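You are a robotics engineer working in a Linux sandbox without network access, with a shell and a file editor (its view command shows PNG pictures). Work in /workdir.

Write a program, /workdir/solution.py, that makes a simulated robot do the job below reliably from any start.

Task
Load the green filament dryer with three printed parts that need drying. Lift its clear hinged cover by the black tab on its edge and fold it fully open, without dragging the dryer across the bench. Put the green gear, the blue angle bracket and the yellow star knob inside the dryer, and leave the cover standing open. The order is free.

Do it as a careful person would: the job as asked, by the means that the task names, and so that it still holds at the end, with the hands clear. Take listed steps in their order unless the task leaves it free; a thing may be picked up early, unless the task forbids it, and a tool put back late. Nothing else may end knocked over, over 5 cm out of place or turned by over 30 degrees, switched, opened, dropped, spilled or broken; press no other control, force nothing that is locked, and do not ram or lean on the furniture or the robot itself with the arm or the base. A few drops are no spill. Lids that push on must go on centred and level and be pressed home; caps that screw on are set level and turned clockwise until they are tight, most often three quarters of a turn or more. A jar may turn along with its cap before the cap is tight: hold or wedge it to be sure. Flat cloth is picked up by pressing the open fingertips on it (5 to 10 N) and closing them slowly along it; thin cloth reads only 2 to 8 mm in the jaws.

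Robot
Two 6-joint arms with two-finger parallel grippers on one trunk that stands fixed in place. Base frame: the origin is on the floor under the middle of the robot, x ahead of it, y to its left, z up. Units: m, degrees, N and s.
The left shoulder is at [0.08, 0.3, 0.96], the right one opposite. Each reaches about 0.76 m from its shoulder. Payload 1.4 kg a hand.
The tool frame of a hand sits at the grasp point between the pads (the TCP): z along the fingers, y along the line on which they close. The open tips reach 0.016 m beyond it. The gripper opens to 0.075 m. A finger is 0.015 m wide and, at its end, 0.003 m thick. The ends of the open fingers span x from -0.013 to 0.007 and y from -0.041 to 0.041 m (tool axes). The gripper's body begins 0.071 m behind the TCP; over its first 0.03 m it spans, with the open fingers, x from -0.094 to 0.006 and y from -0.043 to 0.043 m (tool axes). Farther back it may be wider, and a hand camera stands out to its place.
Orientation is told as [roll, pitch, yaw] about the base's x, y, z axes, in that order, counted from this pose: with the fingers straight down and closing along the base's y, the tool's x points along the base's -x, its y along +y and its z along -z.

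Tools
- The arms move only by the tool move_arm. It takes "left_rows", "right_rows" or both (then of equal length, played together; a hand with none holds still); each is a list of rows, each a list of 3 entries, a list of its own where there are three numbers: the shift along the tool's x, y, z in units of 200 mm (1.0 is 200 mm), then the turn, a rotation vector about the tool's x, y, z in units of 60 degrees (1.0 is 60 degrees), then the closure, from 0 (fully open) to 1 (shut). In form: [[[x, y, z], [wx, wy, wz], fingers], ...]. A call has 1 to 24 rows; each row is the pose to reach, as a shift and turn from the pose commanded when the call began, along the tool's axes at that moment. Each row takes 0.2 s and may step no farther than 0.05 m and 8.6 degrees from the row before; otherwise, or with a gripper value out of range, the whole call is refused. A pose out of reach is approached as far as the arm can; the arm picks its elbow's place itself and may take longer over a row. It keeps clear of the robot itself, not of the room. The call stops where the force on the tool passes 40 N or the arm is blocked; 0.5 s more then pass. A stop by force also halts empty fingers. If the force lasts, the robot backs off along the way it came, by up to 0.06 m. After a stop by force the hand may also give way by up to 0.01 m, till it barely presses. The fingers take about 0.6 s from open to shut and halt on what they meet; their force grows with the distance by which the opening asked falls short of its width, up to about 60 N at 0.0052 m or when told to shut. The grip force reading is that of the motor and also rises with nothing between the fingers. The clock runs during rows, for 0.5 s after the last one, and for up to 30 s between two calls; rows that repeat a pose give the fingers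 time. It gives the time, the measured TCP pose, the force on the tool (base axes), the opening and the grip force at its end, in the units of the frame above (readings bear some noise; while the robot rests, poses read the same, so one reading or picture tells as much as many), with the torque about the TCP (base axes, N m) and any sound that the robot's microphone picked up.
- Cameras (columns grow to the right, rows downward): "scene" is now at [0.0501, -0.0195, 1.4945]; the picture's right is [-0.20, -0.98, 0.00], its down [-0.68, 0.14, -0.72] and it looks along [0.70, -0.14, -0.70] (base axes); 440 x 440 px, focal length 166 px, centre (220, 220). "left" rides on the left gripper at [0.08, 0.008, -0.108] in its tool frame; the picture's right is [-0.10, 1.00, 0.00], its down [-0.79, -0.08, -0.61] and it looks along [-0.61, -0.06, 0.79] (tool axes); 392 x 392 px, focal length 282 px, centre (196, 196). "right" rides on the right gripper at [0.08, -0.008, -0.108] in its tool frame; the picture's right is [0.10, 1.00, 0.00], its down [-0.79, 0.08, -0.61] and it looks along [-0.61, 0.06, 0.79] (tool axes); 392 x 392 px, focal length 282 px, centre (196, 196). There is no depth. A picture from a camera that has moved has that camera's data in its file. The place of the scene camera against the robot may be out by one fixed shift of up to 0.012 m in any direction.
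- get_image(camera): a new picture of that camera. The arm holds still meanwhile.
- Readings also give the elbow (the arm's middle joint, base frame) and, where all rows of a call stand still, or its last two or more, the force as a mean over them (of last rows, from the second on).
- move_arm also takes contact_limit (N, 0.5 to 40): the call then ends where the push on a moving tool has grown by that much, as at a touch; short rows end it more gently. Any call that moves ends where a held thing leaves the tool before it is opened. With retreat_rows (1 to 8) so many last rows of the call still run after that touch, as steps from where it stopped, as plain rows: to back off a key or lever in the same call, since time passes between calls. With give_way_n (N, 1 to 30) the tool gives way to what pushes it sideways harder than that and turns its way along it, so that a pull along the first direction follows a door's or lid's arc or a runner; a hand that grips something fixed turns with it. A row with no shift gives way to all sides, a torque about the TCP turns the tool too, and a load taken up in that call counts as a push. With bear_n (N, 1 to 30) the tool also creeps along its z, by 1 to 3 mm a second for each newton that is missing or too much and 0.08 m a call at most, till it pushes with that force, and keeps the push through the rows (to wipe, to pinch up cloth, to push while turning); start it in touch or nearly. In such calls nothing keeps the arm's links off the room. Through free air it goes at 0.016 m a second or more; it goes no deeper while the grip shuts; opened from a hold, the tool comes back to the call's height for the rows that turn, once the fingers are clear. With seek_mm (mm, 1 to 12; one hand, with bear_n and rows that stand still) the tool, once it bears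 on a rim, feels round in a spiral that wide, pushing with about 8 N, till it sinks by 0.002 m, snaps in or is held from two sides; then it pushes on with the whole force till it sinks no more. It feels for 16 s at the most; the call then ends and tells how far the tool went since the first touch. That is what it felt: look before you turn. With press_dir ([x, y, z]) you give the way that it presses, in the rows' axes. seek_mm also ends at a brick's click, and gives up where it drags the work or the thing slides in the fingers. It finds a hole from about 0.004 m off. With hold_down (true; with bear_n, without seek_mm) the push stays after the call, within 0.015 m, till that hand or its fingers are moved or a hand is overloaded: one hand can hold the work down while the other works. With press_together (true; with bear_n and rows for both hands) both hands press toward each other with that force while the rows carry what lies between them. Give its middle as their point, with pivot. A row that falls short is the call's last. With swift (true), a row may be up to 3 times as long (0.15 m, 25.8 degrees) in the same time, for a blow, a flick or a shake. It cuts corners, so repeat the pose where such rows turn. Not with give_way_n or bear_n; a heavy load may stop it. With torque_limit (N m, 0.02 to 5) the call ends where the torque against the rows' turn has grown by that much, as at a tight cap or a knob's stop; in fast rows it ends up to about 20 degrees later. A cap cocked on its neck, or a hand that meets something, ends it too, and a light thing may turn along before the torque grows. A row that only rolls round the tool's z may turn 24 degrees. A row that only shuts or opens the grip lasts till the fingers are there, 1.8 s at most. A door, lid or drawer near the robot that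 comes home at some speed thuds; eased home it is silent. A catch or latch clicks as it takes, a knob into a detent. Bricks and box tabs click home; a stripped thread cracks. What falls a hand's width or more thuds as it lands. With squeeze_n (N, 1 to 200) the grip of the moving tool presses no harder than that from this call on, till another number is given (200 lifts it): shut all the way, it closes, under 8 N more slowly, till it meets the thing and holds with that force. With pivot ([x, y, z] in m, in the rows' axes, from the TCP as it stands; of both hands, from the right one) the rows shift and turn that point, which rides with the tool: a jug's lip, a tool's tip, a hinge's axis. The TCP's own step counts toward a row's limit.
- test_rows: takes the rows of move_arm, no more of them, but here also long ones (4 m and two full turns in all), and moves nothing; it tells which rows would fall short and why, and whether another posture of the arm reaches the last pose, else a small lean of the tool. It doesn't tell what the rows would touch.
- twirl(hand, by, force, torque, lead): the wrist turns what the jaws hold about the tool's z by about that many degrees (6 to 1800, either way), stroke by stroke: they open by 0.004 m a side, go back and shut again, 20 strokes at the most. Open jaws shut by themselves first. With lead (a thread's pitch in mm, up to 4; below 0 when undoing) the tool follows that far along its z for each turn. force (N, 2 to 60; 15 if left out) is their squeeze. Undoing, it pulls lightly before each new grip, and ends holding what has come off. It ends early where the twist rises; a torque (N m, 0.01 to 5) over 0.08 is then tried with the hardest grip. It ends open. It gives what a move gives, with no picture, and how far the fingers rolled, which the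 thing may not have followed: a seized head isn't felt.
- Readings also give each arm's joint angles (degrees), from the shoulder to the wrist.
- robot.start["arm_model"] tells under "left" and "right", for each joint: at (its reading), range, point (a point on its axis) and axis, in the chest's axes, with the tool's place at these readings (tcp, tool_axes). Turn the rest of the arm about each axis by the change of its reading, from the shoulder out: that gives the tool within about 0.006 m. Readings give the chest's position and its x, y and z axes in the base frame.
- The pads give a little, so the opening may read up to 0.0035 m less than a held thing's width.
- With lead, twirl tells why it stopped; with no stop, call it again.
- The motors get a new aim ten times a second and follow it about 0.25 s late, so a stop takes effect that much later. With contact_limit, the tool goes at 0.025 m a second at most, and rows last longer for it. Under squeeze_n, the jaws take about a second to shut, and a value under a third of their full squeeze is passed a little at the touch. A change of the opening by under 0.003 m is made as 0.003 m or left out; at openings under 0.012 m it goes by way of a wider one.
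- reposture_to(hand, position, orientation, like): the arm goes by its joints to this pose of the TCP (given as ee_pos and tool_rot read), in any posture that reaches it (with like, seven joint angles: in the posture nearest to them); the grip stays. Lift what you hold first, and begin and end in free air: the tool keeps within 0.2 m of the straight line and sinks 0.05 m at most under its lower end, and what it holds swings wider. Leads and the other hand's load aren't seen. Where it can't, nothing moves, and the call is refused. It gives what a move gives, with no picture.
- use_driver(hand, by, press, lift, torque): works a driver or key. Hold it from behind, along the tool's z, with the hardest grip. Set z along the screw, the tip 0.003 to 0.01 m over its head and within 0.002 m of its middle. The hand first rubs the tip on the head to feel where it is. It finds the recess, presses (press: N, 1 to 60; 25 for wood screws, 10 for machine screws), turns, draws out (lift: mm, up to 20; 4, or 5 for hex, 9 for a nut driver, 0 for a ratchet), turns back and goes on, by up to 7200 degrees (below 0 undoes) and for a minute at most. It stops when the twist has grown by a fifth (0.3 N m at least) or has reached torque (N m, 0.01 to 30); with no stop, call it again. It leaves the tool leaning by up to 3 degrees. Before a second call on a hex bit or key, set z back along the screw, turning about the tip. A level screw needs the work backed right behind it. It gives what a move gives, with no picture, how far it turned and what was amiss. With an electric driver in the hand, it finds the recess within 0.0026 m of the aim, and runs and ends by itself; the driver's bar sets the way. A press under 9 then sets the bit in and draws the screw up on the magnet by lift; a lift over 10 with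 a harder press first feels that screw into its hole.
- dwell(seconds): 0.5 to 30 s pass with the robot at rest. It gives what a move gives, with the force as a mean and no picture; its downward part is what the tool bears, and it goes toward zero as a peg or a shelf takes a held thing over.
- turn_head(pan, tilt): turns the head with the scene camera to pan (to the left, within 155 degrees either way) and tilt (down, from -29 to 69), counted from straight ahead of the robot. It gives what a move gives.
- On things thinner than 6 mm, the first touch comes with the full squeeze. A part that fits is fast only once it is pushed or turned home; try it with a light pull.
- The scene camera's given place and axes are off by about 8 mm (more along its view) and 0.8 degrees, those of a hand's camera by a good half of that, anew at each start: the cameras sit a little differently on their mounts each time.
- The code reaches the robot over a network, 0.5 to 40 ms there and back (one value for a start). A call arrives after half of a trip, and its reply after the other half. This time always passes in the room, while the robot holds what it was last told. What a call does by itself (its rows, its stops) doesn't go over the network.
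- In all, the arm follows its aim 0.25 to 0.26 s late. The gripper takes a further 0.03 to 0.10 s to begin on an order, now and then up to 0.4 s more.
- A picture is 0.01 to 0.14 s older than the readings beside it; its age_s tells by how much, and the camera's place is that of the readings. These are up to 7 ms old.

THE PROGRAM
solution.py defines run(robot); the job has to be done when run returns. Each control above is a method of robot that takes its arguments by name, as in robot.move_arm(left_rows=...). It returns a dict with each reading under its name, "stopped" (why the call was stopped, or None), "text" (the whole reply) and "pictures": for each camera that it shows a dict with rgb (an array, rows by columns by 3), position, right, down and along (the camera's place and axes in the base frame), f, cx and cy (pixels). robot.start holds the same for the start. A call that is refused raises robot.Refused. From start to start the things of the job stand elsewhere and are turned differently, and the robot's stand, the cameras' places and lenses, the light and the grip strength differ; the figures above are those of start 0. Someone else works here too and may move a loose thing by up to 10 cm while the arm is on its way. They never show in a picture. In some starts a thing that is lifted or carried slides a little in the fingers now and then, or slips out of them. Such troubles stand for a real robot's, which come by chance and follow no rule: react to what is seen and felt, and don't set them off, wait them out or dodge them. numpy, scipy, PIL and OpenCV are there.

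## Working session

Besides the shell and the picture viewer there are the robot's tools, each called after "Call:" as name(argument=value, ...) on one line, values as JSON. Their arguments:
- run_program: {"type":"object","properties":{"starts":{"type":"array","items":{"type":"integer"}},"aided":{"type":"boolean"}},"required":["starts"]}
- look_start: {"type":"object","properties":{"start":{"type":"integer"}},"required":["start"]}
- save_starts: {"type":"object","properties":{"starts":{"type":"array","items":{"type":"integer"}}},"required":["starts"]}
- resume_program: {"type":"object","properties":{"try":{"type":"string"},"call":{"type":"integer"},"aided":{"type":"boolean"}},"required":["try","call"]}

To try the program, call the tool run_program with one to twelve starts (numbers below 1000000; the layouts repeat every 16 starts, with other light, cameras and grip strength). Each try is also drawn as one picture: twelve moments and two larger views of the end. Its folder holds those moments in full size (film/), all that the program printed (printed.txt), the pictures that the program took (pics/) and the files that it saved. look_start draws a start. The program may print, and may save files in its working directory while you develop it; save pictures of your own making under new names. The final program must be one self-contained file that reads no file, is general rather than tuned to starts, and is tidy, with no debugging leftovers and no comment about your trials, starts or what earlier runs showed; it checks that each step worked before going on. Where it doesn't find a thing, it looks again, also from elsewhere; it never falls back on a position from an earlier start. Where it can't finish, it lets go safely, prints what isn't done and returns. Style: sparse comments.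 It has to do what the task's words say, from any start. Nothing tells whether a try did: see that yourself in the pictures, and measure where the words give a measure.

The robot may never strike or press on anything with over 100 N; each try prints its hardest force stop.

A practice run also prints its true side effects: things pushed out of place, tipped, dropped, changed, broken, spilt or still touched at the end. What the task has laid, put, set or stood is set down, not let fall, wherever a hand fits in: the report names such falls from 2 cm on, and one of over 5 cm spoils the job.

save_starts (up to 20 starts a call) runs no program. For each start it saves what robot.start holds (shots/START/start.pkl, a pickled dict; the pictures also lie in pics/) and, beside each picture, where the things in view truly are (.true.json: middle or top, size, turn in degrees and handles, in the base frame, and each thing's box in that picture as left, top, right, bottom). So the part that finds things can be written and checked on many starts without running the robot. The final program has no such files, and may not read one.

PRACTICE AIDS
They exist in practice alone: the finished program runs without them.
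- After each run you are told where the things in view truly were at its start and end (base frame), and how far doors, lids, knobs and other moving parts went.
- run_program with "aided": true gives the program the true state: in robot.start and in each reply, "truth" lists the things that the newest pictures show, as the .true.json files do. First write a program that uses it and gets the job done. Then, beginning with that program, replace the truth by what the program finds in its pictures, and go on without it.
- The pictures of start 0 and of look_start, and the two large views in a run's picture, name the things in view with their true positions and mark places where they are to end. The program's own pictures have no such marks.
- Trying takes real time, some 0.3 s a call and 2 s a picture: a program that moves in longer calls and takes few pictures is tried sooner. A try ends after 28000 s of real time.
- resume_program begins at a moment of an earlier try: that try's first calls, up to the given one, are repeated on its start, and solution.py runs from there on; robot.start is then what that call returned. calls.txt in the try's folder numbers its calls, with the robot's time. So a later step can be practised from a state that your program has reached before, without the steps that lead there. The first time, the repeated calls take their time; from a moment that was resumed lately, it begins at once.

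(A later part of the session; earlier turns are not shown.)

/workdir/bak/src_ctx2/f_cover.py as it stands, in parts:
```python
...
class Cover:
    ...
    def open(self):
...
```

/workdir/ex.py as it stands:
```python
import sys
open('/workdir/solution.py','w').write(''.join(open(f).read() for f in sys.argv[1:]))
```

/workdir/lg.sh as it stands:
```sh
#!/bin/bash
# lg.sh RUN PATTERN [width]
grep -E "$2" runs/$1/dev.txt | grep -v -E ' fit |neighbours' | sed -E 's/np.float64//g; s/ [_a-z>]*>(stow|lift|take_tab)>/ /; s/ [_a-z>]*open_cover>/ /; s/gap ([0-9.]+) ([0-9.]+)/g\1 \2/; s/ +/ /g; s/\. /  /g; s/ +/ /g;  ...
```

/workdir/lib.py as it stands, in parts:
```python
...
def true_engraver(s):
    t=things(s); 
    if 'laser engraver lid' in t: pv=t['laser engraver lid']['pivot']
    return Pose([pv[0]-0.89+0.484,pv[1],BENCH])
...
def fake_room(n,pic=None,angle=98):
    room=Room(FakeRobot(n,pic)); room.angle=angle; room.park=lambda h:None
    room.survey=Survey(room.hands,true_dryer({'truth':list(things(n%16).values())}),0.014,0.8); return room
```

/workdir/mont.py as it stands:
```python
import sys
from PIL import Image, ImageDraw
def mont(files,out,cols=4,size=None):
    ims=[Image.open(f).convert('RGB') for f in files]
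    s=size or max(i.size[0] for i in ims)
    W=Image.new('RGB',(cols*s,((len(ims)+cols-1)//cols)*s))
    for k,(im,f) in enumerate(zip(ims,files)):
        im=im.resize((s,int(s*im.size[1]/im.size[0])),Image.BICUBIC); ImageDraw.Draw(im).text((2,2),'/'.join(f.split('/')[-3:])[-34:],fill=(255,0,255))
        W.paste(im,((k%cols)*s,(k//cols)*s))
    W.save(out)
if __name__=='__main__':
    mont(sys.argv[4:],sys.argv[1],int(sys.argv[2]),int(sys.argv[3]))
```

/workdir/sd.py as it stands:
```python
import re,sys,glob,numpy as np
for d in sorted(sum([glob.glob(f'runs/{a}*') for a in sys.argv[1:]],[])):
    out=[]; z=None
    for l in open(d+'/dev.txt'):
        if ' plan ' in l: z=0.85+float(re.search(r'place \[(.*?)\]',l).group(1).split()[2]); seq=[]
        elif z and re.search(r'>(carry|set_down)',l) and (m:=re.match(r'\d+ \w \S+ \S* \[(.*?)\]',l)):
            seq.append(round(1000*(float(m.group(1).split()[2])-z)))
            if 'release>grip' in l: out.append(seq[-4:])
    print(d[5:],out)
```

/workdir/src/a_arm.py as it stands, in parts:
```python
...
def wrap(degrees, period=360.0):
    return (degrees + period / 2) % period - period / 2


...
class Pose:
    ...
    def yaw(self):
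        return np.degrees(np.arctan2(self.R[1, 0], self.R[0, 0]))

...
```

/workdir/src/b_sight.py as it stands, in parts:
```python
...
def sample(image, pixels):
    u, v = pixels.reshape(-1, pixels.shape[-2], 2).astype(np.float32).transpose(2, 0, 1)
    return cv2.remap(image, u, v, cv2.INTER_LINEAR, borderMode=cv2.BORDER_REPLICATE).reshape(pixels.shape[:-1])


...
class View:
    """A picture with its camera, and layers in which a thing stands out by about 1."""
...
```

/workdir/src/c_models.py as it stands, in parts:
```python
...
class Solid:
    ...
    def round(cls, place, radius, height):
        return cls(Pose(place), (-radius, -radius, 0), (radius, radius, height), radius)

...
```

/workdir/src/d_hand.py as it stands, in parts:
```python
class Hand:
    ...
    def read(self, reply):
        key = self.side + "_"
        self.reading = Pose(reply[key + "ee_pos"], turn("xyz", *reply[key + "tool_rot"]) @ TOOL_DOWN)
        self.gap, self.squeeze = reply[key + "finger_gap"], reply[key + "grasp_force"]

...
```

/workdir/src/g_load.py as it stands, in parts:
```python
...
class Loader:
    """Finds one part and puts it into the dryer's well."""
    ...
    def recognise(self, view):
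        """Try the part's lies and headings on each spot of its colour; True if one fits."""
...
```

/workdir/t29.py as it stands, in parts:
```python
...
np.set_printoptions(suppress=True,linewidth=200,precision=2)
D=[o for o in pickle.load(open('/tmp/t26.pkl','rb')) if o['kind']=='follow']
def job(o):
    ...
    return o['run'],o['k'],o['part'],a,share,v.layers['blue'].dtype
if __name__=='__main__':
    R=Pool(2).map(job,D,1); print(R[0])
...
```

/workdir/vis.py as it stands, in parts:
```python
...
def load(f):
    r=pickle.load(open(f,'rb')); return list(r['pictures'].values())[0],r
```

View /tmp/m.png

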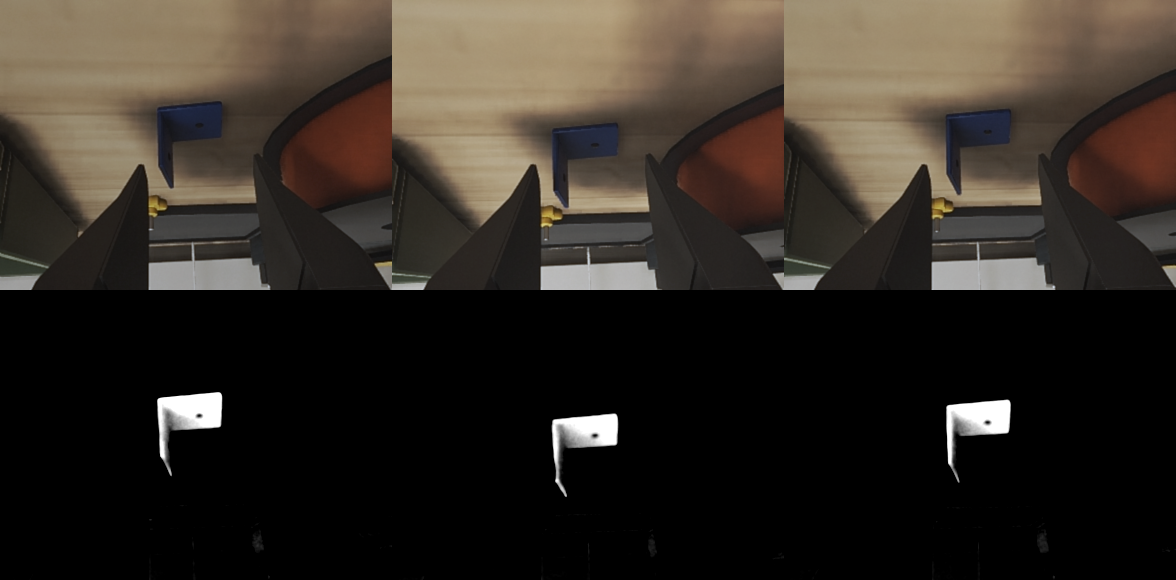

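```bash
cd /workdir; ./lg.sh 036_start279 'bracket' 170; python3 mont.py /tmp/m.png 3 500 runs/036_start279/part02[3456].jpg runs/036_start279/part02[89].jpg
```

```text
 recognise 22 bracket True [((0.85), 0, 95), ((0.85), 0, 93), ((0.85), 0, 9), ((0.85), 0, 9)] [0.4294 0.189 0.8499] ([0.433, 0.187, 0.868], -171.0, 0)
 recognise 23 bracket True [((0.73), 0, 11), ((0.73), 0, 11), ((0.73), 0, 10), ((0.72), 0, 97)] [0.4468 0.2522 0.8501] ([0.451, 0.25, 0.868], -170.0, 0)
 plan bracket left grip 0.036 [-0.016 0 0.027] [11 35 0] place [0.148 0.061 0.066] 2.6s
 follow 24 bracket alike 0.69 [0.4478 0.2542 0.85 ] 11 moved [ 1 2 -0.1] ([0.451, 0.25, 0.868], -170.0, 0)
 follow 25 bracket alike 0.46 [0.4463 0.2536 0.8499] 10 moved [-0.5 1.4 -0.2] ([0.451, 0.25, 0.868], -170.0, 0)
 follow 26 bracket alike 0.35 [0.445 0.2526 0.8497] 10 moved [-1.8 0.4 -0.4] ([0.451, 0.25, 0.868], -170.0, 0)
 recognise 27 bracket True [((0.8), 1, 92), ((0.8), 1, 93), ((0.78), 0, 11), ((0.78), 0, 11)] [0.4464 0.2531 0.8502] ([0.451, 0.25, 0.868], -170.0, 0)
 plan bracket left grip 0.036 [-0.016 0 0.018] [11 35 0] place [0.148 0.061 0.057] 2.8s
 follow 28 bracket alike 0.63 [0.4468 0.2525 0.85 ] 10 moved [ 0.7 -0.1 -0.1] ([0.451, 0.25, 0.868], -170.0, 0)
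 follow 29 bracket alike 0.43 [0.4456 0.253 0.8499] 10 moved [-0.5 0.4 -0.2] ([0.451, 0.25, 0.868], -170.0, 0)
 recognise 30 bracket True [((0.8), 1, 92), ((0.8), 1, 93), ((0.77), 0, 11), ((0.77), 0, 11)] [0.4463 0.2533 0.8503] ([0.451, 0.25, 0.868], -170.0, 0)
 plan bracket left grip 0.004 [-0.016 -0.006 0.018] [ 2 30 0] place [0.157 0.055 0.06 ] 1.1s
 follow 31 bracket alike 0.79 [0.4471 0.2514 0.8501] 100 moved [ 0.8 -1.9 -0.2] ([0.451, 0.25, 0.868], -170.0, 0)
 follow 32 bracket alike 0.63 [0.4469 0.2499 0.8502] 97 moved [ 0.6 -3.5 -0.1] ([0.451, 0.25, 0.868], -170.0, 0)
 follow 33 bracket alike 0.54 [0.4457 0.2495 0.8501] 96 moved [-0.5 -3.9 -0.1] ([0.451, 0.25, 0.868], -170.0, 0)
 recognise 34 bracket True [((0.88), 0, 37), ((0.88), 0, 37), ((0.88), 0, 37), ((0.87), 0, 36)] [0.5955 0.0574 0.8798] ([0.598, 0.057, 0.898], 125.0, 0)
```

View /tmp/m.png

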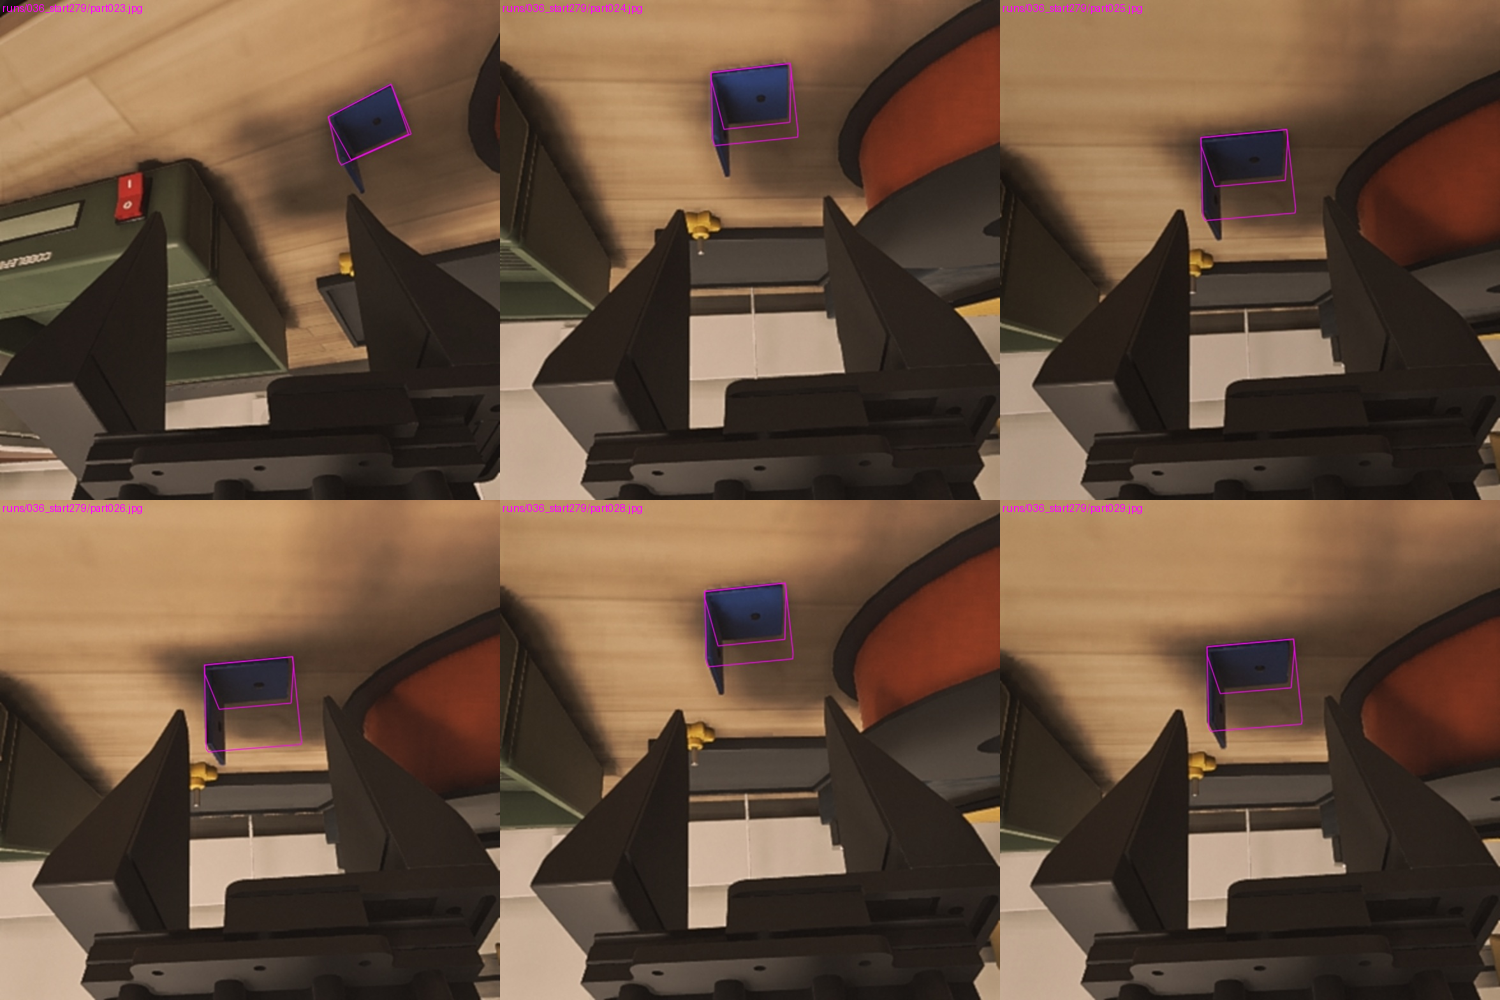

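```bash
cd /workdir; cat > t30.py <<'E'
from lib import *
from multiprocessing import Pool
cv2.setNumThreads(1)
D=[o for o in pickle.load(open('/tmp/t26.pkl','rb')) if o['kind']=='recognise' and 'bracket' in o['part']]
def job(o):
    room=fake_room(o['n']); room.survey.state[12:]=o['dryer']; room.engraver=true_engraver(o['n']%16)
    part=room.parts[1]; ld=Loader(room,part); v=View(o['pic'],o['white']); v.pose=Pose(*o['pose']); v.free=o['free'].astype(np.float32)
    F=[]; m=ld.match
    def match(*a): r=m(*a); F.append(r); return r
    ld.match=match; ok=ld.recognise(v); t=o['truth'][part.name]
    good=[f[0] for f in F if f[1] is part.lies[0] and abs(wrap(f[2].yaw()-t['yaw']+90))<15]
    bad=[(round(f[0],2),part.lies.index(f[1]),round(wrap(f[2].yaw()-t['yaw']+90))) for f in F if not(f[1] is part.lies[0] and abs(wrap(f[2].yaw()-t['yaw']+90))<15)]
    return o['run'],o['k'],ok,round(max(good,default=0),2),max(bad,default=(0,)),t['tilt']
if __name__=='__main__':
    R=Pool(2).map(job,D,1)
    for r in R:
        if r[3]-r[4][0]<0.05: print(*r)
    print(len(R))
E
python3 t30.py | sed 's/np.float64//g; s/np.float32//g'
```

```text
028_start17 21 True 0.95 ((0.94), 1, -1) 0
028_start22 17 True 0.92 ((0.89), 0, -93) 0
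028_start23 17 True 0.92 ((0.9), 1, -6) 0
028_start24 17 True 0.92 ((0.88), 0, -91) 0
028_start26 17 True 0.93 ((0.91), 1, 91) 0
034_start217 31 True 0.96 ((0.94), 1, 92) 0
036_start26 21 True 0.93 ((0.9), 1, 90) 0
036_start279 23 True 0.87 ((0.85), 1, -2) 0
036_start279 27 True 0.88 ((0.89), 1, -6) 0
036_start279 30 True 0.88 ((0.89), 1, -7) 0
036_start289 25 True 0.95 ((0.93), 1, 0) 0
45
```

```bash
cd /workdir; python3 ex.py src/*.py dev.py; wc -l solution.py
```

```text
1395 solution.py
```

Call:
run_program(starts=[279,200,221,242,211,288,238], aided=true)

```text
start 279: the program ran to its end; ended at 202 s after 110 calls; force stops 0; side effects: none; picture: runs/037_start279/film.png
truly, at the start (base frame, m): filament dryer lid middle [0.581, -0.004, 0.955], turned to -0.0 degrees (shut 0.0, open 98.0); plastic gear middle [0.45, -0.223, 0.858], turned 92.0 degrees; filament dryer well top [0.586, -0.005, 0.88], turned -97.0 degrees; plastic bracket middle [0.433, 0.187, 0.868], turned -171.0 degrees; yellow knob middle [0.607, 0.217, 0.867], turned 154.0 degrees; filament dryer middle [0.564, -0.002, 0.885], turned -97.0 degrees; plywood blank middle [0.404, -0.31, 0.853], turned -91.0 degrees; plywood blank middle [0.404, -0.422, 0.853], turned -87.0 degrees; laser engraver switch middle [0.478, -0.23, 0.905], turned to -7.0 degrees (shut -7.0, open 7.0); filament spool middle [0.469, 0.405, 0.882], turned 157.0 degrees; filament dryer switch middle [0.417, 0.106, 0.882], turned to -7.0 degrees (shut -7.0, open 7.0); filament dryer heat dial middle [0.393, -0.066, 0.878], turned to 0.0 degrees (shut 0.0, open 120.0); plywood blank middle [0.404, -0.534, 0.853], turned -93.0 degrees; filament printer stop key middle [0.576, 0.452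, 0.88], slid to -0.0 (shut 0.0, open 0.002); laser engraver lid middle [0.707, -0.41, 0.987], turned to 0.0 degrees (shut 0.0, open 88.0)
truly, at the end (base frame, m): filament dryer lid middle [0.768, -0.027, 1.051], turned to 98.0 degrees (shut 0.0, open 98.0); plastic gear middle [0.532, 0.005, 0.888], turned 125.0 degrees; filament dryer well top [0.586, -0.005, 0.88], turned -97.0 degrees; plastic bracket middle [0.597, 0.06, 0.898], turned 156.0 degrees; yellow knob middle [0.534, 0.071, 0.897], turned 69.0 degrees; filament dryer middle [0.564, -0.002, 0.885], turned -97.0 degrees; plywood blank middle [0.404, -0.534, 0.853], turned -93.0 degrees; plywood blank middle [0.404, -0.422, 0.853], turned -87.0 degrees; laser engraver stop key middle [0.481, -0.52, 0.905], slid to -0.0 (shut 0.0, open 0.002); laser engraver start key middle [0.481, -0.47, 0.905], slid to -0.0 (shut 0.0, open 0.002); filament spool middle [0.469, 0.405, 0.882], turned 157.0 degrees; plywood blank middle [0.404, -0.31, 0.853], turned -91.0 degrees; filament printer stop key middle [0.576, 0.452, 0.88], slid to -0.0 (shut 0.0, open 0.002); laser engraver switch middle [0.478, -0.23, 0.905], turned to -7.0 degrees (shut -7.0, open 7.0)
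truly, parts that move: filament dryer lid turns from 0 (shut) to 98 (open) degrees: -0 at the start, -0 to 98 on the way, 98 at the end; laser engraver switch turns from -7 (shut) to 7 (open) degrees: -7 at the start, -7 to -7 on the way, -7 at the end; filament dryer switch turns from -7 (shut) to 7 (open) degrees: -7 at the start, -7 to -7 on the way, -7 at the end; filament dryer heat dial turns from 0 (shut) to 120 (open) degrees: 0 at the start, 0 to 0 on the way, 0 at the end; filament printer stop key slides from 0 (shut) to 2 (open) mm: -0 at the start, -0 to -0 on the way, -0 at the end; laser engraver lid turns from 0 (shut) to 88 (open) degrees: 0 at the start, 0 to 0 on the way, 0 at the end; laser engraver stop key slides from 0 (shut) to 2 (open) mm: -0 at the start, -0 to -0 on the way, -0 at the end; laser engraver start key slides from 0 (shut) to 2 (open) mm: -0 at the start, -0 to -0 on the way, -0 at the end
calls 110 pics 30 clock 202.4

start 200: the program ran to its end; ended at 185 s after 106 calls; force stops 0; side effects: none; picture: runs/037_start200/film.png
truly, at the start (base frame, m): filament dryer lid middle [0.57, 0.0, 0.955], turned to -0.0 degrees (shut 0.0, open 98.0); plastic gear middle [0.452, -0.207, 0.858], turned 10.0 degrees; filament dryer well top [0.575, 0.0, 0.88], turned -90.0 degrees; plastic bracket middle [0.371, 0.19, 0.868], turned 156.0 degrees; filament dryer middle [0.553, 0.0, 0.885], turned -90.0 degrees; plywood blank middle [0.404, -0.31, 0.853], turned -91.0 degrees; plywood blank middle [0.404, -0.422, 0.853], turned -87.0 degrees; filament spool middle [0.469, 0.405, 0.882], turned 157.0 degrees; filament dryer switch middle [0.394, 0.09, 0.882], turned to -7.0 degrees (shut -7.0, open 7.0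); laser engraver start key middle [0.481, -0.47, 0.905], slid to -0.0 (shut 0.0, open 0.002); plywood blank middle [0.404, -0.534, 0.853], turned -93.0 degrees; laser engraver stop key middle [0.481, -0.52, 0.905], slid to -0.0 (shut 0.0, open 0.002); laser engraver lid middle [0.707, -0.41, 0.987], turned to 0.0 degrees (shut 0.0, open 88.0)
truly, at the end (base frame, m): filament dryer lid middle [0.759, 0.0, 1.051], turned to 98.0 degrees (shut 0.0, open 98.0); plastic gear middle [0.52, -0.064, 0.888], turned 10.0 degrees; filament dryer well top [0.575, 0.0, 0.88], turned -90.0 degrees; plastic bracket middle [0.534, 0.06, 0.898], turned 154.0 degrees; yellow knob middle [0.516, -0.008, 0.897], turned -70.0 degrees; filament dryer middle [0.553, 0.0, 0.885], turned -90.0 degrees; plywood blank middle [0.404, -0.534, 0.853], turned -93.0 degrees; filament spool middle [0.469, 0.405, 0.882], turned 157.0 degrees; plywood blank middle [0.404, -0.422, 0.853], turned -87.0 degrees; laser engraver stop key middle [0.481, -0.52, 0.905], slid to -0.0 (shut 0.0, open 0.002); laser engraver start key middle [0.481, -0.47, 0.905], slid to -0.0 (shut 0.0, open 0.002); plywood blank middle [0.404, -0.31, 0.853], turned -91.0 degrees
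truly, parts that move: filament dryer lid turns from 0 (shut) to 98 (open) degrees: -0 at the start, -0 to 98 on the way, 98 at the end; filament dryer switch turns from -7 (shut) to 7 (open) degrees: -7 at the start, -7 to -7 on the way, -7 at the end; laser engraver start key slides from 0 (shut) to 2 (open) mm: -0 at the start, -0 to -0 on the way, -0 at the end; laser engraver stop key slides from 0 (shut) to 2 (open) mm: -0 at the start, -0 to -0 on the way, -0 at the end; laser engraver lid turns from 0 (shut) to 88 (open) degrees: 0 at the start, 0 to 0 on the way, 0 at the end; laser engraver switch turns from -7 (shut) to 7 (open) degrees: -7 at the start, -7 to -7 on the way, -7 at the end; filament dryer heat dial turns from 0 (shut) to 120 (open) degrees: 0 at the start, 0 to 0 on the way, 0 at the end; filament printer bed slides from -85 (shut) to 15 (open) mm: 0 at the start, 0 to 0 on the way, 0 at the end
calls 106 pics 26 clock 184.7

start 221: the program ran to its end; ended at 197 s after 113 calls; force stops 0; side effects: none; picture: runs/037_start221/film.png
truly, at the start (base frame, m): filament dryer lid middle [0.536, 0.058, 0.955], turned to -0.0 degrees (shut 0.0, open 98.0); plastic gear middle [0.412, -0.152, 0.858], turned 167.0 degrees; filament dryer well top [0.541, 0.059, 0.88], turned -79.0 degrees; plastic bracket middle [0.453, 0.274, 0.868], turned 160.0 degrees; yellow knob middle [0.542, 0.249, 0.867], turned -50.0 degrees; filament dryer middle [0.519, 0.055, 0.885], turned -79.0 degrees; plywood blank middle [0.404, -0.26, 0.853], turned -91.0 degrees; plywood blank middle [0.404, -0.372, 0.853], turned -87.0 degrees; filament spool middle [0.469, 0.455, 0.882], turned 157.0 degrees; filament dryer switch middle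 [0.347, 0.114, 0.882], turned to -7.0 degrees (shut -7.0, open 7.0); plywood blank middle [0.404, -0.484, 0.853], turned -93.0 degrees; laser engraver start key middle [0.481, -0.42, 0.905], slid to -0.0 (shut 0.0, open 0.002); laser engraver stop key middle [0.481, -0.47, 0.905], slid to -0.0 (shut 0.0, open 0.002); filament dryer heat dial middle [0.375, -0.057, 0.878], turned to 0.0 degrees (shut 0.0, open 120.0); filament dryer cord middle [0.73, 0.077, 0.863]; laser engraver lid middle [0.707, -0.36, 0.987], turned to 0.0 degrees (shut 0.0, open 88.0)
truly, at the end (base frame, m): filament dryer lid middle [0.721, 0.092, 1.051], turned to 98.0 degrees (shut 0.0, open 98.0); plastic gear middle [0.498, -0.016, 0.888], turned 153.0 degrees; filament dryer well top [0.541, 0.059, 0.88], turned -79.0 degrees; plastic bracket middle [0.473, 0.113, 0.898], turned 156.0 degrees; yellow knob middle [0.483, 0.048, 0.897], turned -74.0 degrees; filament dryer middle [0.519, 0.055, 0.885], turned -79.0 degrees; plywood blank middle [0.404, -0.484, 0.853], turned -93.0 degrees; plywood blank middle [0.404, -0.372, 0.853], turned -87.0 degrees; laser engraver stop key middle [0.481, -0.47, 0.905], slid to -0.0 (shut 0.0, open 0.002); filament spool middle [0.469, 0.455, 0.882], turned 157.0 degrees; laser engraver start key middle [0.481, -0.42, 0.905], slid to -0.0 (shut 0.0, open 0.002); plywood blank middle [0.404, -0.26, 0.853], turned -91.0 degrees
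truly, parts that move: filament dryer lid turns from 0 (shut) to 98 (open) degrees: -0 at the start, -0 to 98 on the way, 98 at the end; filament dryer switch turns from -7 (shut) to 7 (open) degrees: -7 at the start, -7 to -7 on the way, -7 at the end; laser engraver start key slides from 0 (shut) to 2 (open) mm: -0 at the start, -0 to -0 on the way, -0 at the end; laser engraver stop key slides from 0 (shut) to 2 (open) mm: -0 at the start, -0 to -0 on the way, -0 at the end; filament dryer heat dial turns from 0 (shut) to 120 (open) degrees: 0 at the start, 0 to 0 on the way, 0 at the end; laser engraver lid turns from 0 (shut) to 88 (open) degrees: 0 at the start, 0 to 0 on the way, 0 at the end; laser engraver switch turns from -7 (shut) to 7 (open) degrees: -7 at the start, -7 to -7 on the way, -7 at the end; filament printer bed slides from -85 (shut) to 15 (open) mm: 0 at the start, 0 to 0 on the way, 0 at the end
calls 113 pics 25 clock 197.2

start 242: the program ran to its end; ended at 190 s after 108 calls; force stops 0; side effects: none; picture: runs/037_start242/film.png
truly, at the start (base frame, m): filament dryer lid middle [0.568, -0.023, 0.955], turned to -0.0 degrees (shut 0.0, open 98.0); plastic gear middle [0.418, -0.224, 0.858], turned -13.0 degrees; filament dryer well top [0.573, -0.023, 0.88], turned -88.0 degrees; plastic bracket middle [0.461, 0.177, 0.868], turned -95.0 degrees; yellow knob middle [0.523, 0.217, 0.867], turned 154.0 degrees; filament dryer middle [0.551, -0.023, 0.885], turned -88.0 degrees; plywood blank middle [0.404, -0.31, 0.853], turned -91.0 degrees; plywood blank middle [0.404, -0.422, 0.853], turned -87.0 degrees; filament spool middle [0.469, 0.405, 0.882], turned 157.0 degrees; laser engraver start key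 middle [0.481, -0.47, 0.905], slid to -0.0 (shut 0.0, open 0.002); filament dryer switch middle [0.39, 0.062, 0.882], turned to -7.0 degrees (shut -7.0, open 7.0); plywood blank middle [0.404, -0.534, 0.853], turned -93.0 degrees; laser engraver stop key middle [0.481, -0.52, 0.905], slid to -0.0 (shut 0.0, open 0.002); laser engraver lid middle [0.707, -0.41, 0.987], turned to 0.0 degrees (shut 0.0, open 88.0)
truly, at the end (base frame, m): filament dryer lid middle [0.756, -0.017, 1.051], turned to 98.0 degrees (shut 0.0, open 98.0); plastic gear middle [0.519, -0.091, 0.888], turned -12.0 degrees; filament dryer well top [0.573, -0.023, 0.88], turned -88.0 degrees; plastic bracket middle [0.513, 0.035, 0.898], turned -30.0 degrees; yellow knob middle [0.511, -0.025, 0.897], turned 103.0 degrees; filament dryer middle [0.551, -0.023, 0.885], turned -88.0 degrees; plywood blank middle [0.404, -0.534, 0.853], turned -93.0 degrees; plywood blank middle [0.404, -0.422, 0.853], turned -87.0 degrees; laser engraver stop key middle [0.481, -0.52, 0.905], slid to -0.0 (shut 0.0, open 0.002); laser engraver start key middle [0.481, -0.47, 0.905], slid to -0.0 (shut 0.0, open 0.002); filament spool middle [0.469, 0.405, 0.882], turned 157.0 degrees; plywood blank middle [0.404, -0.31, 0.853], turned -91.0 degrees; laser engraver switch middle [0.478, -0.23, 0.905], turned to -7.0 degrees (shut -7.0, open 7.0); filament printer switch middle [0.573, 0.715, 0.874], turned to -7.0 degrees (shut -7.0, open 7.0)
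truly, parts that move: filament dryer lid turns from 0 (shut) to 98 (open) degrees: -0 at the start, -0 to 98 on the way, 98 at the end; laser engraver start key slides from 0 (shut) to 2 (open) mm: -0 at the start, -0 to -0 on the way, -0 at the end; filament dryer switch turns from -7 (shut) to 7 (open) degrees: -7 at the start, -7 to -7 on the way, -7 at the end; laser engraver stop key slides from 0 (shut) to 2 (open) mm: -0 at the start, -0 to -0 on the way, -0 at the end; laser engraver lid turns from 0 (shut) to 88 (open) degrees: 0 at the start, 0 to 0 on the way, 0 at the end; laser engraver switch turns from -7 (shut) to 7 (open) degrees: -7 at the start, -7 to -7 on the way, -7 at the end; filament dryer heat dial turns from 0 (shut) to 120 (open) degrees: 0 at the start, 0 to 0 on the way, 0 at the end; filament printer switch turns from -7 (shut) to 7 (open) degrees: -7 at the start, -7 to -7 on the way, -7 at the end
calls 108 pics 25 clock 189.8

start 211: the program ran to its end; ended at 196 s after 114 calls; force stops 0; side effects: none; picture: runs/037_start211/film.png
truly, at the start (base frame, m): filament dryer lid middle [0.57, -0.05, 0.955], turned to -0.0 degrees (shut 0.0, open 98.0); plastic gear middle [0.431, -0.27, 0.858], turned 26.0 degrees; filament dryer well top [0.575, -0.05, 0.88], turned -90.0 degrees; plastic bracket middle [0.443, 0.12, 0.868], turned -137.0 degrees; yellow knob middle [0.565, 0.122, 0.867], turned -138.0 degrees; filament dryer middle [0.553, -0.05, 0.885], turned -90.0 degrees; plywood blank middle [0.404, -0.36, 0.853], turned -91.0 degrees; filament spool middle [0.469, 0.355, 0.882], turned 157.0 degrees; laser engraver switch middle [0.478, -0.28, 0.905], turned to -7.0 degrees (shut -7.0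, open 7.0); filament dryer heat dial middle [0.391, -0.134, 0.878], turned to 0.0 degrees (shut 0.0, open 120.0); plywood blank middle [0.404, -0.472, 0.853], turned -87.0 degrees; filament printer stop key middle [0.576, 0.402, 0.88], slid to -0.0 (shut 0.0, open 0.002); plywood blank middle [0.404, -0.584, 0.853], turned -93.0 degrees; laser engraver lid middle [0.707, -0.46, 0.987], turned to 0.0 degrees (shut 0.0, open 88.0)
truly, at the end (base frame, m): filament dryer lid middle [0.759, -0.05, 1.051], turned to 98.0 degrees (shut 0.0, open 98.0); plastic gear middle [0.52, -0.114, 0.888], turned 20.0 degrees; filament dryer well top [0.575, -0.05, 0.88], turned -90.0 degrees; plastic bracket middle [0.528, 0.011, 0.898], turned -131.0 degrees; yellow knob middle [0.513, -0.055, 0.897], turned -158.0 degrees; filament dryer middle [0.553, -0.05, 0.885], turned -90.0 degrees; plywood blank middle [0.404, -0.472, 0.853], turned -87.0 degrees; plywood blank middle [0.404, -0.584, 0.853], turned -93.0 degrees; laser engraver start key middle [0.481, -0.52, 0.905], slid to -0.0 (shut 0.0, open 0.002); laser engraver stop key middle [0.481, -0.57, 0.905], slid to -0.0 (shut 0.0, open 0.002); plywood blank middle [0.404, -0.36, 0.853], turned -91.0 degrees; filament spool middle [0.469, 0.355, 0.882], turned 157.0 degrees; laser engraver switch middle [0.478, -0.28, 0.905], turned to -7.0 degrees (shut -7.0, open 7.0); filament printer stop key middle [0.576, 0.402, 0.88], slid to -0.0 (shut 0.0, open 0.002)
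truly, parts that move: filament dryer lid turns from 0 (shut) to 98 (open) degrees: -0 at the start, -0 to 98 on the way, 98 at the end; laser engraver switch turns from -7 (shut) to 7 (open) degrees: -7 at the start, -7 to -7 on the way, -7 at the end; filament dryer heat dial turns from 0 (shut) to 120 (open) degrees: 0 at the start, 0 to 0 on the way, 0 at the end; filament printer stop key slides from 0 (shut) to 2 (open) mm: -0 at the start, -0 to -0 on the way, -0 at the end; laser engraver lid turns from 0 (shut) to 88 (open) degrees: 0 at the start, 0 to 0 on the way, 0 at the end; laser engraver start key slides from 0 (shut) to 2 (open) mm: -0 at the start, -0 to -0 on the way, -0 at the end; laser engraver stop key slides from 0 (shut) to 2 (open) mm: -0 at the start, -0 to -0 on the way, -0 at the end; filament dryer switch turns from -7 (shut) to 7 (open) degrees: -7 at the start, -7 to -7 on the way, -7 at the end
calls 114 pics 29 clock 195.5

start 288: the program ran to its end; ended at 195 s after 107 calls; force stops 0; side effects: none; picture: runs/037_start288/film.png
truly, at the start (base frame, m): filament dryer lid middle [0.57, 0.0, 0.955], turned to -0.0 degrees (shut 0.0, open 98.0); plastic gear middle [0.36, -0.196, 0.858], turned 153.0 degrees; yellow knob middle [0.559, 0.177, 0.867], turned -5.0 degrees; filament dryer middle [0.553, 0.0, 0.885], turned -90.0 degrees; plywood blank middle [0.404, -0.31, 0.853], turned -91.0 degrees; plywood blank middle [0.404, -0.422, 0.853], turned -87.0 degrees; laser engraver switch middle [0.478, -0.23, 0.905], turned to -7.0 degrees (shut -7.0, open 7.0); filament spool middle [0.469, 0.405, 0.882], turned 157.0 degrees; filament dryer heat dial middle [0.391, -0.084, 0.878], turned to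 0.0 degrees (shut 0.0, open 120.0); plywood blank middle [0.404, -0.534, 0.853], turned -93.0 degrees; laser engraver lid middle [0.707, -0.41, 0.987], turned to 0.0 degrees (shut 0.0, open 88.0)
truly, at the end (base frame, m): filament dryer lid middle [0.759, 0.0, 1.051], turned to 98.0 degrees (shut 0.0, open 98.0); plastic gear middle [0.52, -0.066, 0.888], turned 136.0 degrees; filament dryer well top [0.575, 0.0, 0.88], turned -90.0 degrees; plastic bracket middle [0.519, 0.062, 0.898], turned -53.0 degrees; yellow knob middle [0.519, -0.005, 0.897], turned 0.0 degrees; filament dryer middle [0.553, 0.0, 0.885], turned -90.0 degrees; plywood blank middle [0.404, -0.534, 0.853], turned -93.0 degrees; plywood blank middle [0.404, -0.422, 0.853], turned -87.0 degrees; laser engraver stop key middle [0.481, -0.52, 0.905], slid to -0.0 (shut 0.0, open 0.002); laser engraver start key middle [0.481, -0.47, 0.905], slid to -0.0 (shut 0.0, open 0.002); filament spool middle [0.469, 0.405, 0.882], turned 157.0 degrees; plywood blank middle [0.404, -0.31, 0.853], turned -91.0 degrees; laser engraver switch middle [0.478, -0.23, 0.905], turned to -7.0 degrees (shut -7.0, open 7.0)
truly, parts that move: filament dryer lid turns from 0 (shut) to 98 (open) degrees: -0 at the start, -0 to 98 on the way, 98 at the end; laser engraver switch turns from -7 (shut) to 7 (open) degrees: -7 at the start, -7 to -7 on the way, -7 at the end; filament dryer heat dial turns from 0 (shut) to 120 (open) degrees: 0 at the start, 0 to 0 on the way, 0 at the end; laser engraver lid turns from 0 (shut) to 88 (open) degrees: 0 at the start, 0 to 0 on the way, 0 at the end; laser engraver stop key slides from 0 (shut) to 2 (open) mm: -0 at the start, -0 to -0 on the way, -0 at the end; laser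 engraver start key slides from 0 (shut) to 2 (open) mm: -0 at the start, -0 to -0 on the way, -0 at the end; filament dryer switch turns from -7 (shut) to 7 (open) degrees: -7 at the start, -7 to -7 on the way, -7 at the end; fume filter switch turns from -7 (shut) to 7 (open) degrees: -7 at the start, -7 to -7 on the way, -7 at the end
calls 107 pics 29 clock 195.3

start 238: the program ran to its end; ended at 232 s after 132 calls; force stops 0; side effects: none; picture: runs/037_start238/film.png
truly, at the start (base frame, m): filament dryer lid middle [0.62, 0.15, 0.955], turned to -0.0 degrees (shut 0.0, open 98.0); plastic gear middle [0.413, -0.043, 0.858], turned -11.0 degrees; plastic bracket middle [0.462, 0.386, 0.868], turned 61.0 degrees; yellow knob middle [0.584, 0.317, 0.867], turned 55.0 degrees; filament dryer middle [0.603, 0.15, 0.885], turned -90.0 degrees; plywood blank middle [0.454, -0.272, 0.853], turned -87.0 degrees; plywood blank middle [0.454, -0.384, 0.853], turned -93.0 degrees; filament dryer switch middle [0.444, 0.24, 0.882], turned to -7.0 degrees (shut -7.0, open 7.0); plywood blank middle [0.454, -0.16, 0.853], turned -91.0 degrees; filament dryer heat dial middle [0.441, 0.066, 0.878], turned to 0.0 degrees (shut 0.0, open 120.0); filament spool middle [0.519, 0.555, 0.882], turned 157.0 degrees; laser engraver lid middle [0.757, -0.26, 0.987], turned to 0.0 degrees (shut 0.0, open 88.0)
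truly, at the end (base frame, m): filament dryer lid middle [0.809, 0.15, 1.051], turned to 98.0 degrees (shut 0.0, open 98.0); plastic gear middle [0.571, 0.088, 0.888], turned -23.0 degrees; filament dryer well top [0.625, 0.15, 0.88], turned -90.0 degrees; plastic bracket middle [0.566, 0.212, 0.898], turned 16.0 degrees; yellow knob middle [0.567, 0.15, 0.897], turned 73.0 degrees; filament dryer middle [0.603, 0.15, 0.885], turned -90.0 degrees; plywood blank middle [0.454, -0.384, 0.853], turned -93.0 degrees; filament spool middle [0.519, 0.555, 0.882], turned 157.0 degrees; plywood blank middle [0.454, -0.272, 0.853], turned -87.0 degrees; filament dryer switch middle [0.444, 0.24, 0.882], turned to -7.0 degrees (shut -7.0, open 7.0)
truly, parts that move: filament dryer lid turns from 0 (shut) to 98 (open) degrees: -0 at the start, -0 to 98 on the way, 98 at the end; filament dryer switch turns from -7 (shut) to 7 (open) degrees: -7 at the start, -7 to -7 on the way, -7 at the end; filament dryer heat dial turns from 0 (shut) to 120 (open) degrees: 0 at the start, 0 to 0 on the way, 0 at the end; laser engraver lid turns from 0 (shut) to 88 (open) degrees: 0 at the start, 0 to 0 on the way, 0 at the end; laser engraver stop key slides from 0 (shut) to 2 (open) mm: -0 at the start, -0 to -0 on the way, -0 at the end; laser engraver start key slides from 0 (shut) to 2 (open) mm: -0 at the start, -0 to -0 on the way, -0 at the end; laser engraver switch turns from -7 (shut) to 7 (open) degrees: -7 at the start, -7 to -7 on the way, -7 at the end; filament printer start key slides from 0 (shut) to 2 (open) mm: -0 at the start, -0 to -0 on the way, -0 at the end
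F: it was moved
calls 132 pics 38 clock 231.7
```

```bash
cd /workdir; cp -r src bak/src_r037; for s in 279 200 221 242 211 288 238; do echo == $s; ./lg.sh 037_start$s 'recognise.*False|FAILED|alike 0\.[0-6]|neighbours' 150; done; python3 st.py 037; python3 sd.py 037
```

```text
== 279
== 200
== 221
== 242
== 211
== 288
== 238
!! FAILED pick>follow_part it was moved
037_start200 [[21, 10, 3, 0], [23, 8, -2, -5], [8, 0, 0]]
037_start211 [[20, 9, -1, 0], [5, 11, 0, -1], [5, 9, 1, 0]]
037_start221 [[18, 12, 1, 1], [20, 8, 0, 1], [12, -2, -2]]
037_start238 [[18, 9, 0, 0], [10, -4, -4], [7, -2, -2]]
037_start242 [[18, 11, 1, 1], [16, 14, -5, -5], [20, 11, -1, -5]]
037_start279 [[8, 2, 0], [8, 0, 0], [9, 0, 0]]
037_start288 [[7, 2, 2], [21, 9, -1, -3], [19, 8, 1, 0]]Traceback (most recent call last):
  File "/workdir/st.py", line 15, in <module>
    print(d[5:],'F',6+2*n,'lag',lag,'sight',np.max(np.reshape(sh('sight_dryer'),(-1,2)),1).tolist(),'ov',max(sh('overview>best_fit')),'cal',sh('calibrate'),'fol',min([a for a in al if a>0.1],default=None),'rec',min(rc,default=None),gaps,''.join(plans),stops)
                                                                                                         ~~~^^^^^^^^^^^^^^^^^^^^^^^^^
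ValueError: max() iterable argument is empty
```

```bash
cd /workdir; awk 'length>120 {print FILENAME":"FNR": "length": "$0}' src/*.py; cat ex.py; python3 - <<'E'
import re,glob,ast
s=''.join(open(f).read() for f in sorted(glob.glob('src/*.py')))
t=ast.parse(s)
names=set()
for n in ast.walk(t):
    if isinstance(n,(ast.FunctionDef,ast.ClassDef)): names.add(n.name)
    if isinstance(n,ast.Name) and isinstance(n.ctx,ast.Store): names.add(n.id)
    if isinstance(n,ast.Attribute) and isinstance(n.ctx,ast.Store): names.add(n.attr)
print([n for n in names if len(re.findall(r'\b'+n+r'\b',s))<2])
E
python3 -m pyflakes --version; python3 --version
```

```text
src/b_sight.py:14: 121:     return np.concatenate([np.c_[x + radius * np.cos(a), y + radius * np.sin(a), z + 0 * a] for z in (low, high)]) / 1000
src/b_sight.py:107: 121:             along = np.interp(np.arange(step / 2, length.sum(), step), np.r_[0, length.cumsum()], range(len(length) + 1))
src/c_models.py:120: 129:                                      Grip((-16, 0, 27), 90, 36, 9, 1), *[Grip((-16, y, 26), 0, 4, 10, 0.7) for y in (-11, 11)]]),
src/d_hand.py:118: 121:         short = {key.split()[0]: int(re.search(r"\d+", text)[0]) for key, text in reply.items() if "out of reach" in key}
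src/e_room.py:42: 121:         """Poses from a to b that keep the balls clear, with no more of a detour than need be; None if there are none."""
src/e_room.py:103: 121:                    for view, (layer, level, mark) in product(views, (("green", 0.45, START_KEY), ("yellow", 0.9, LABEL)))
src/f_cover.py:104: 126:         play({hand: line(hand.aim, arc[0], 0.015), self.holder: line(self.holder.aim, self.pressing(8), 0.015)}, squeeze_n=25)
src/g_load.py:71: 124:                 guesses.sort(key=lambda pose: -view.likeness(part.layer, part.level, [pose(p) for p in lie.pieces], window))
src/g_load.py:81: 121:         """A hand and a pose from which its camera looks down on a place: the nearer hand, unless its view is blocked."""
src/g_load.py:83: 121:         hands = sorted(room.hands, key=lambda hand: np.linalg.norm(place - hand.chain.base) - 0.15 * (hand is self.hand))
src/g_load.py:173: 135:         poses = [pick.shifted(share * step + height * UP) for step in steps for share, height in ((0.5, 0.012), (1, 0.024), (1, 0.07))]
import sys
open('/workdir/solution.py','w').write(''.join(open(f).read() for f in sys.argv[1:]))
['run', '__matmul__', '__call__']
Python 3.13.15
python3.13: No module named pyflakes
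```

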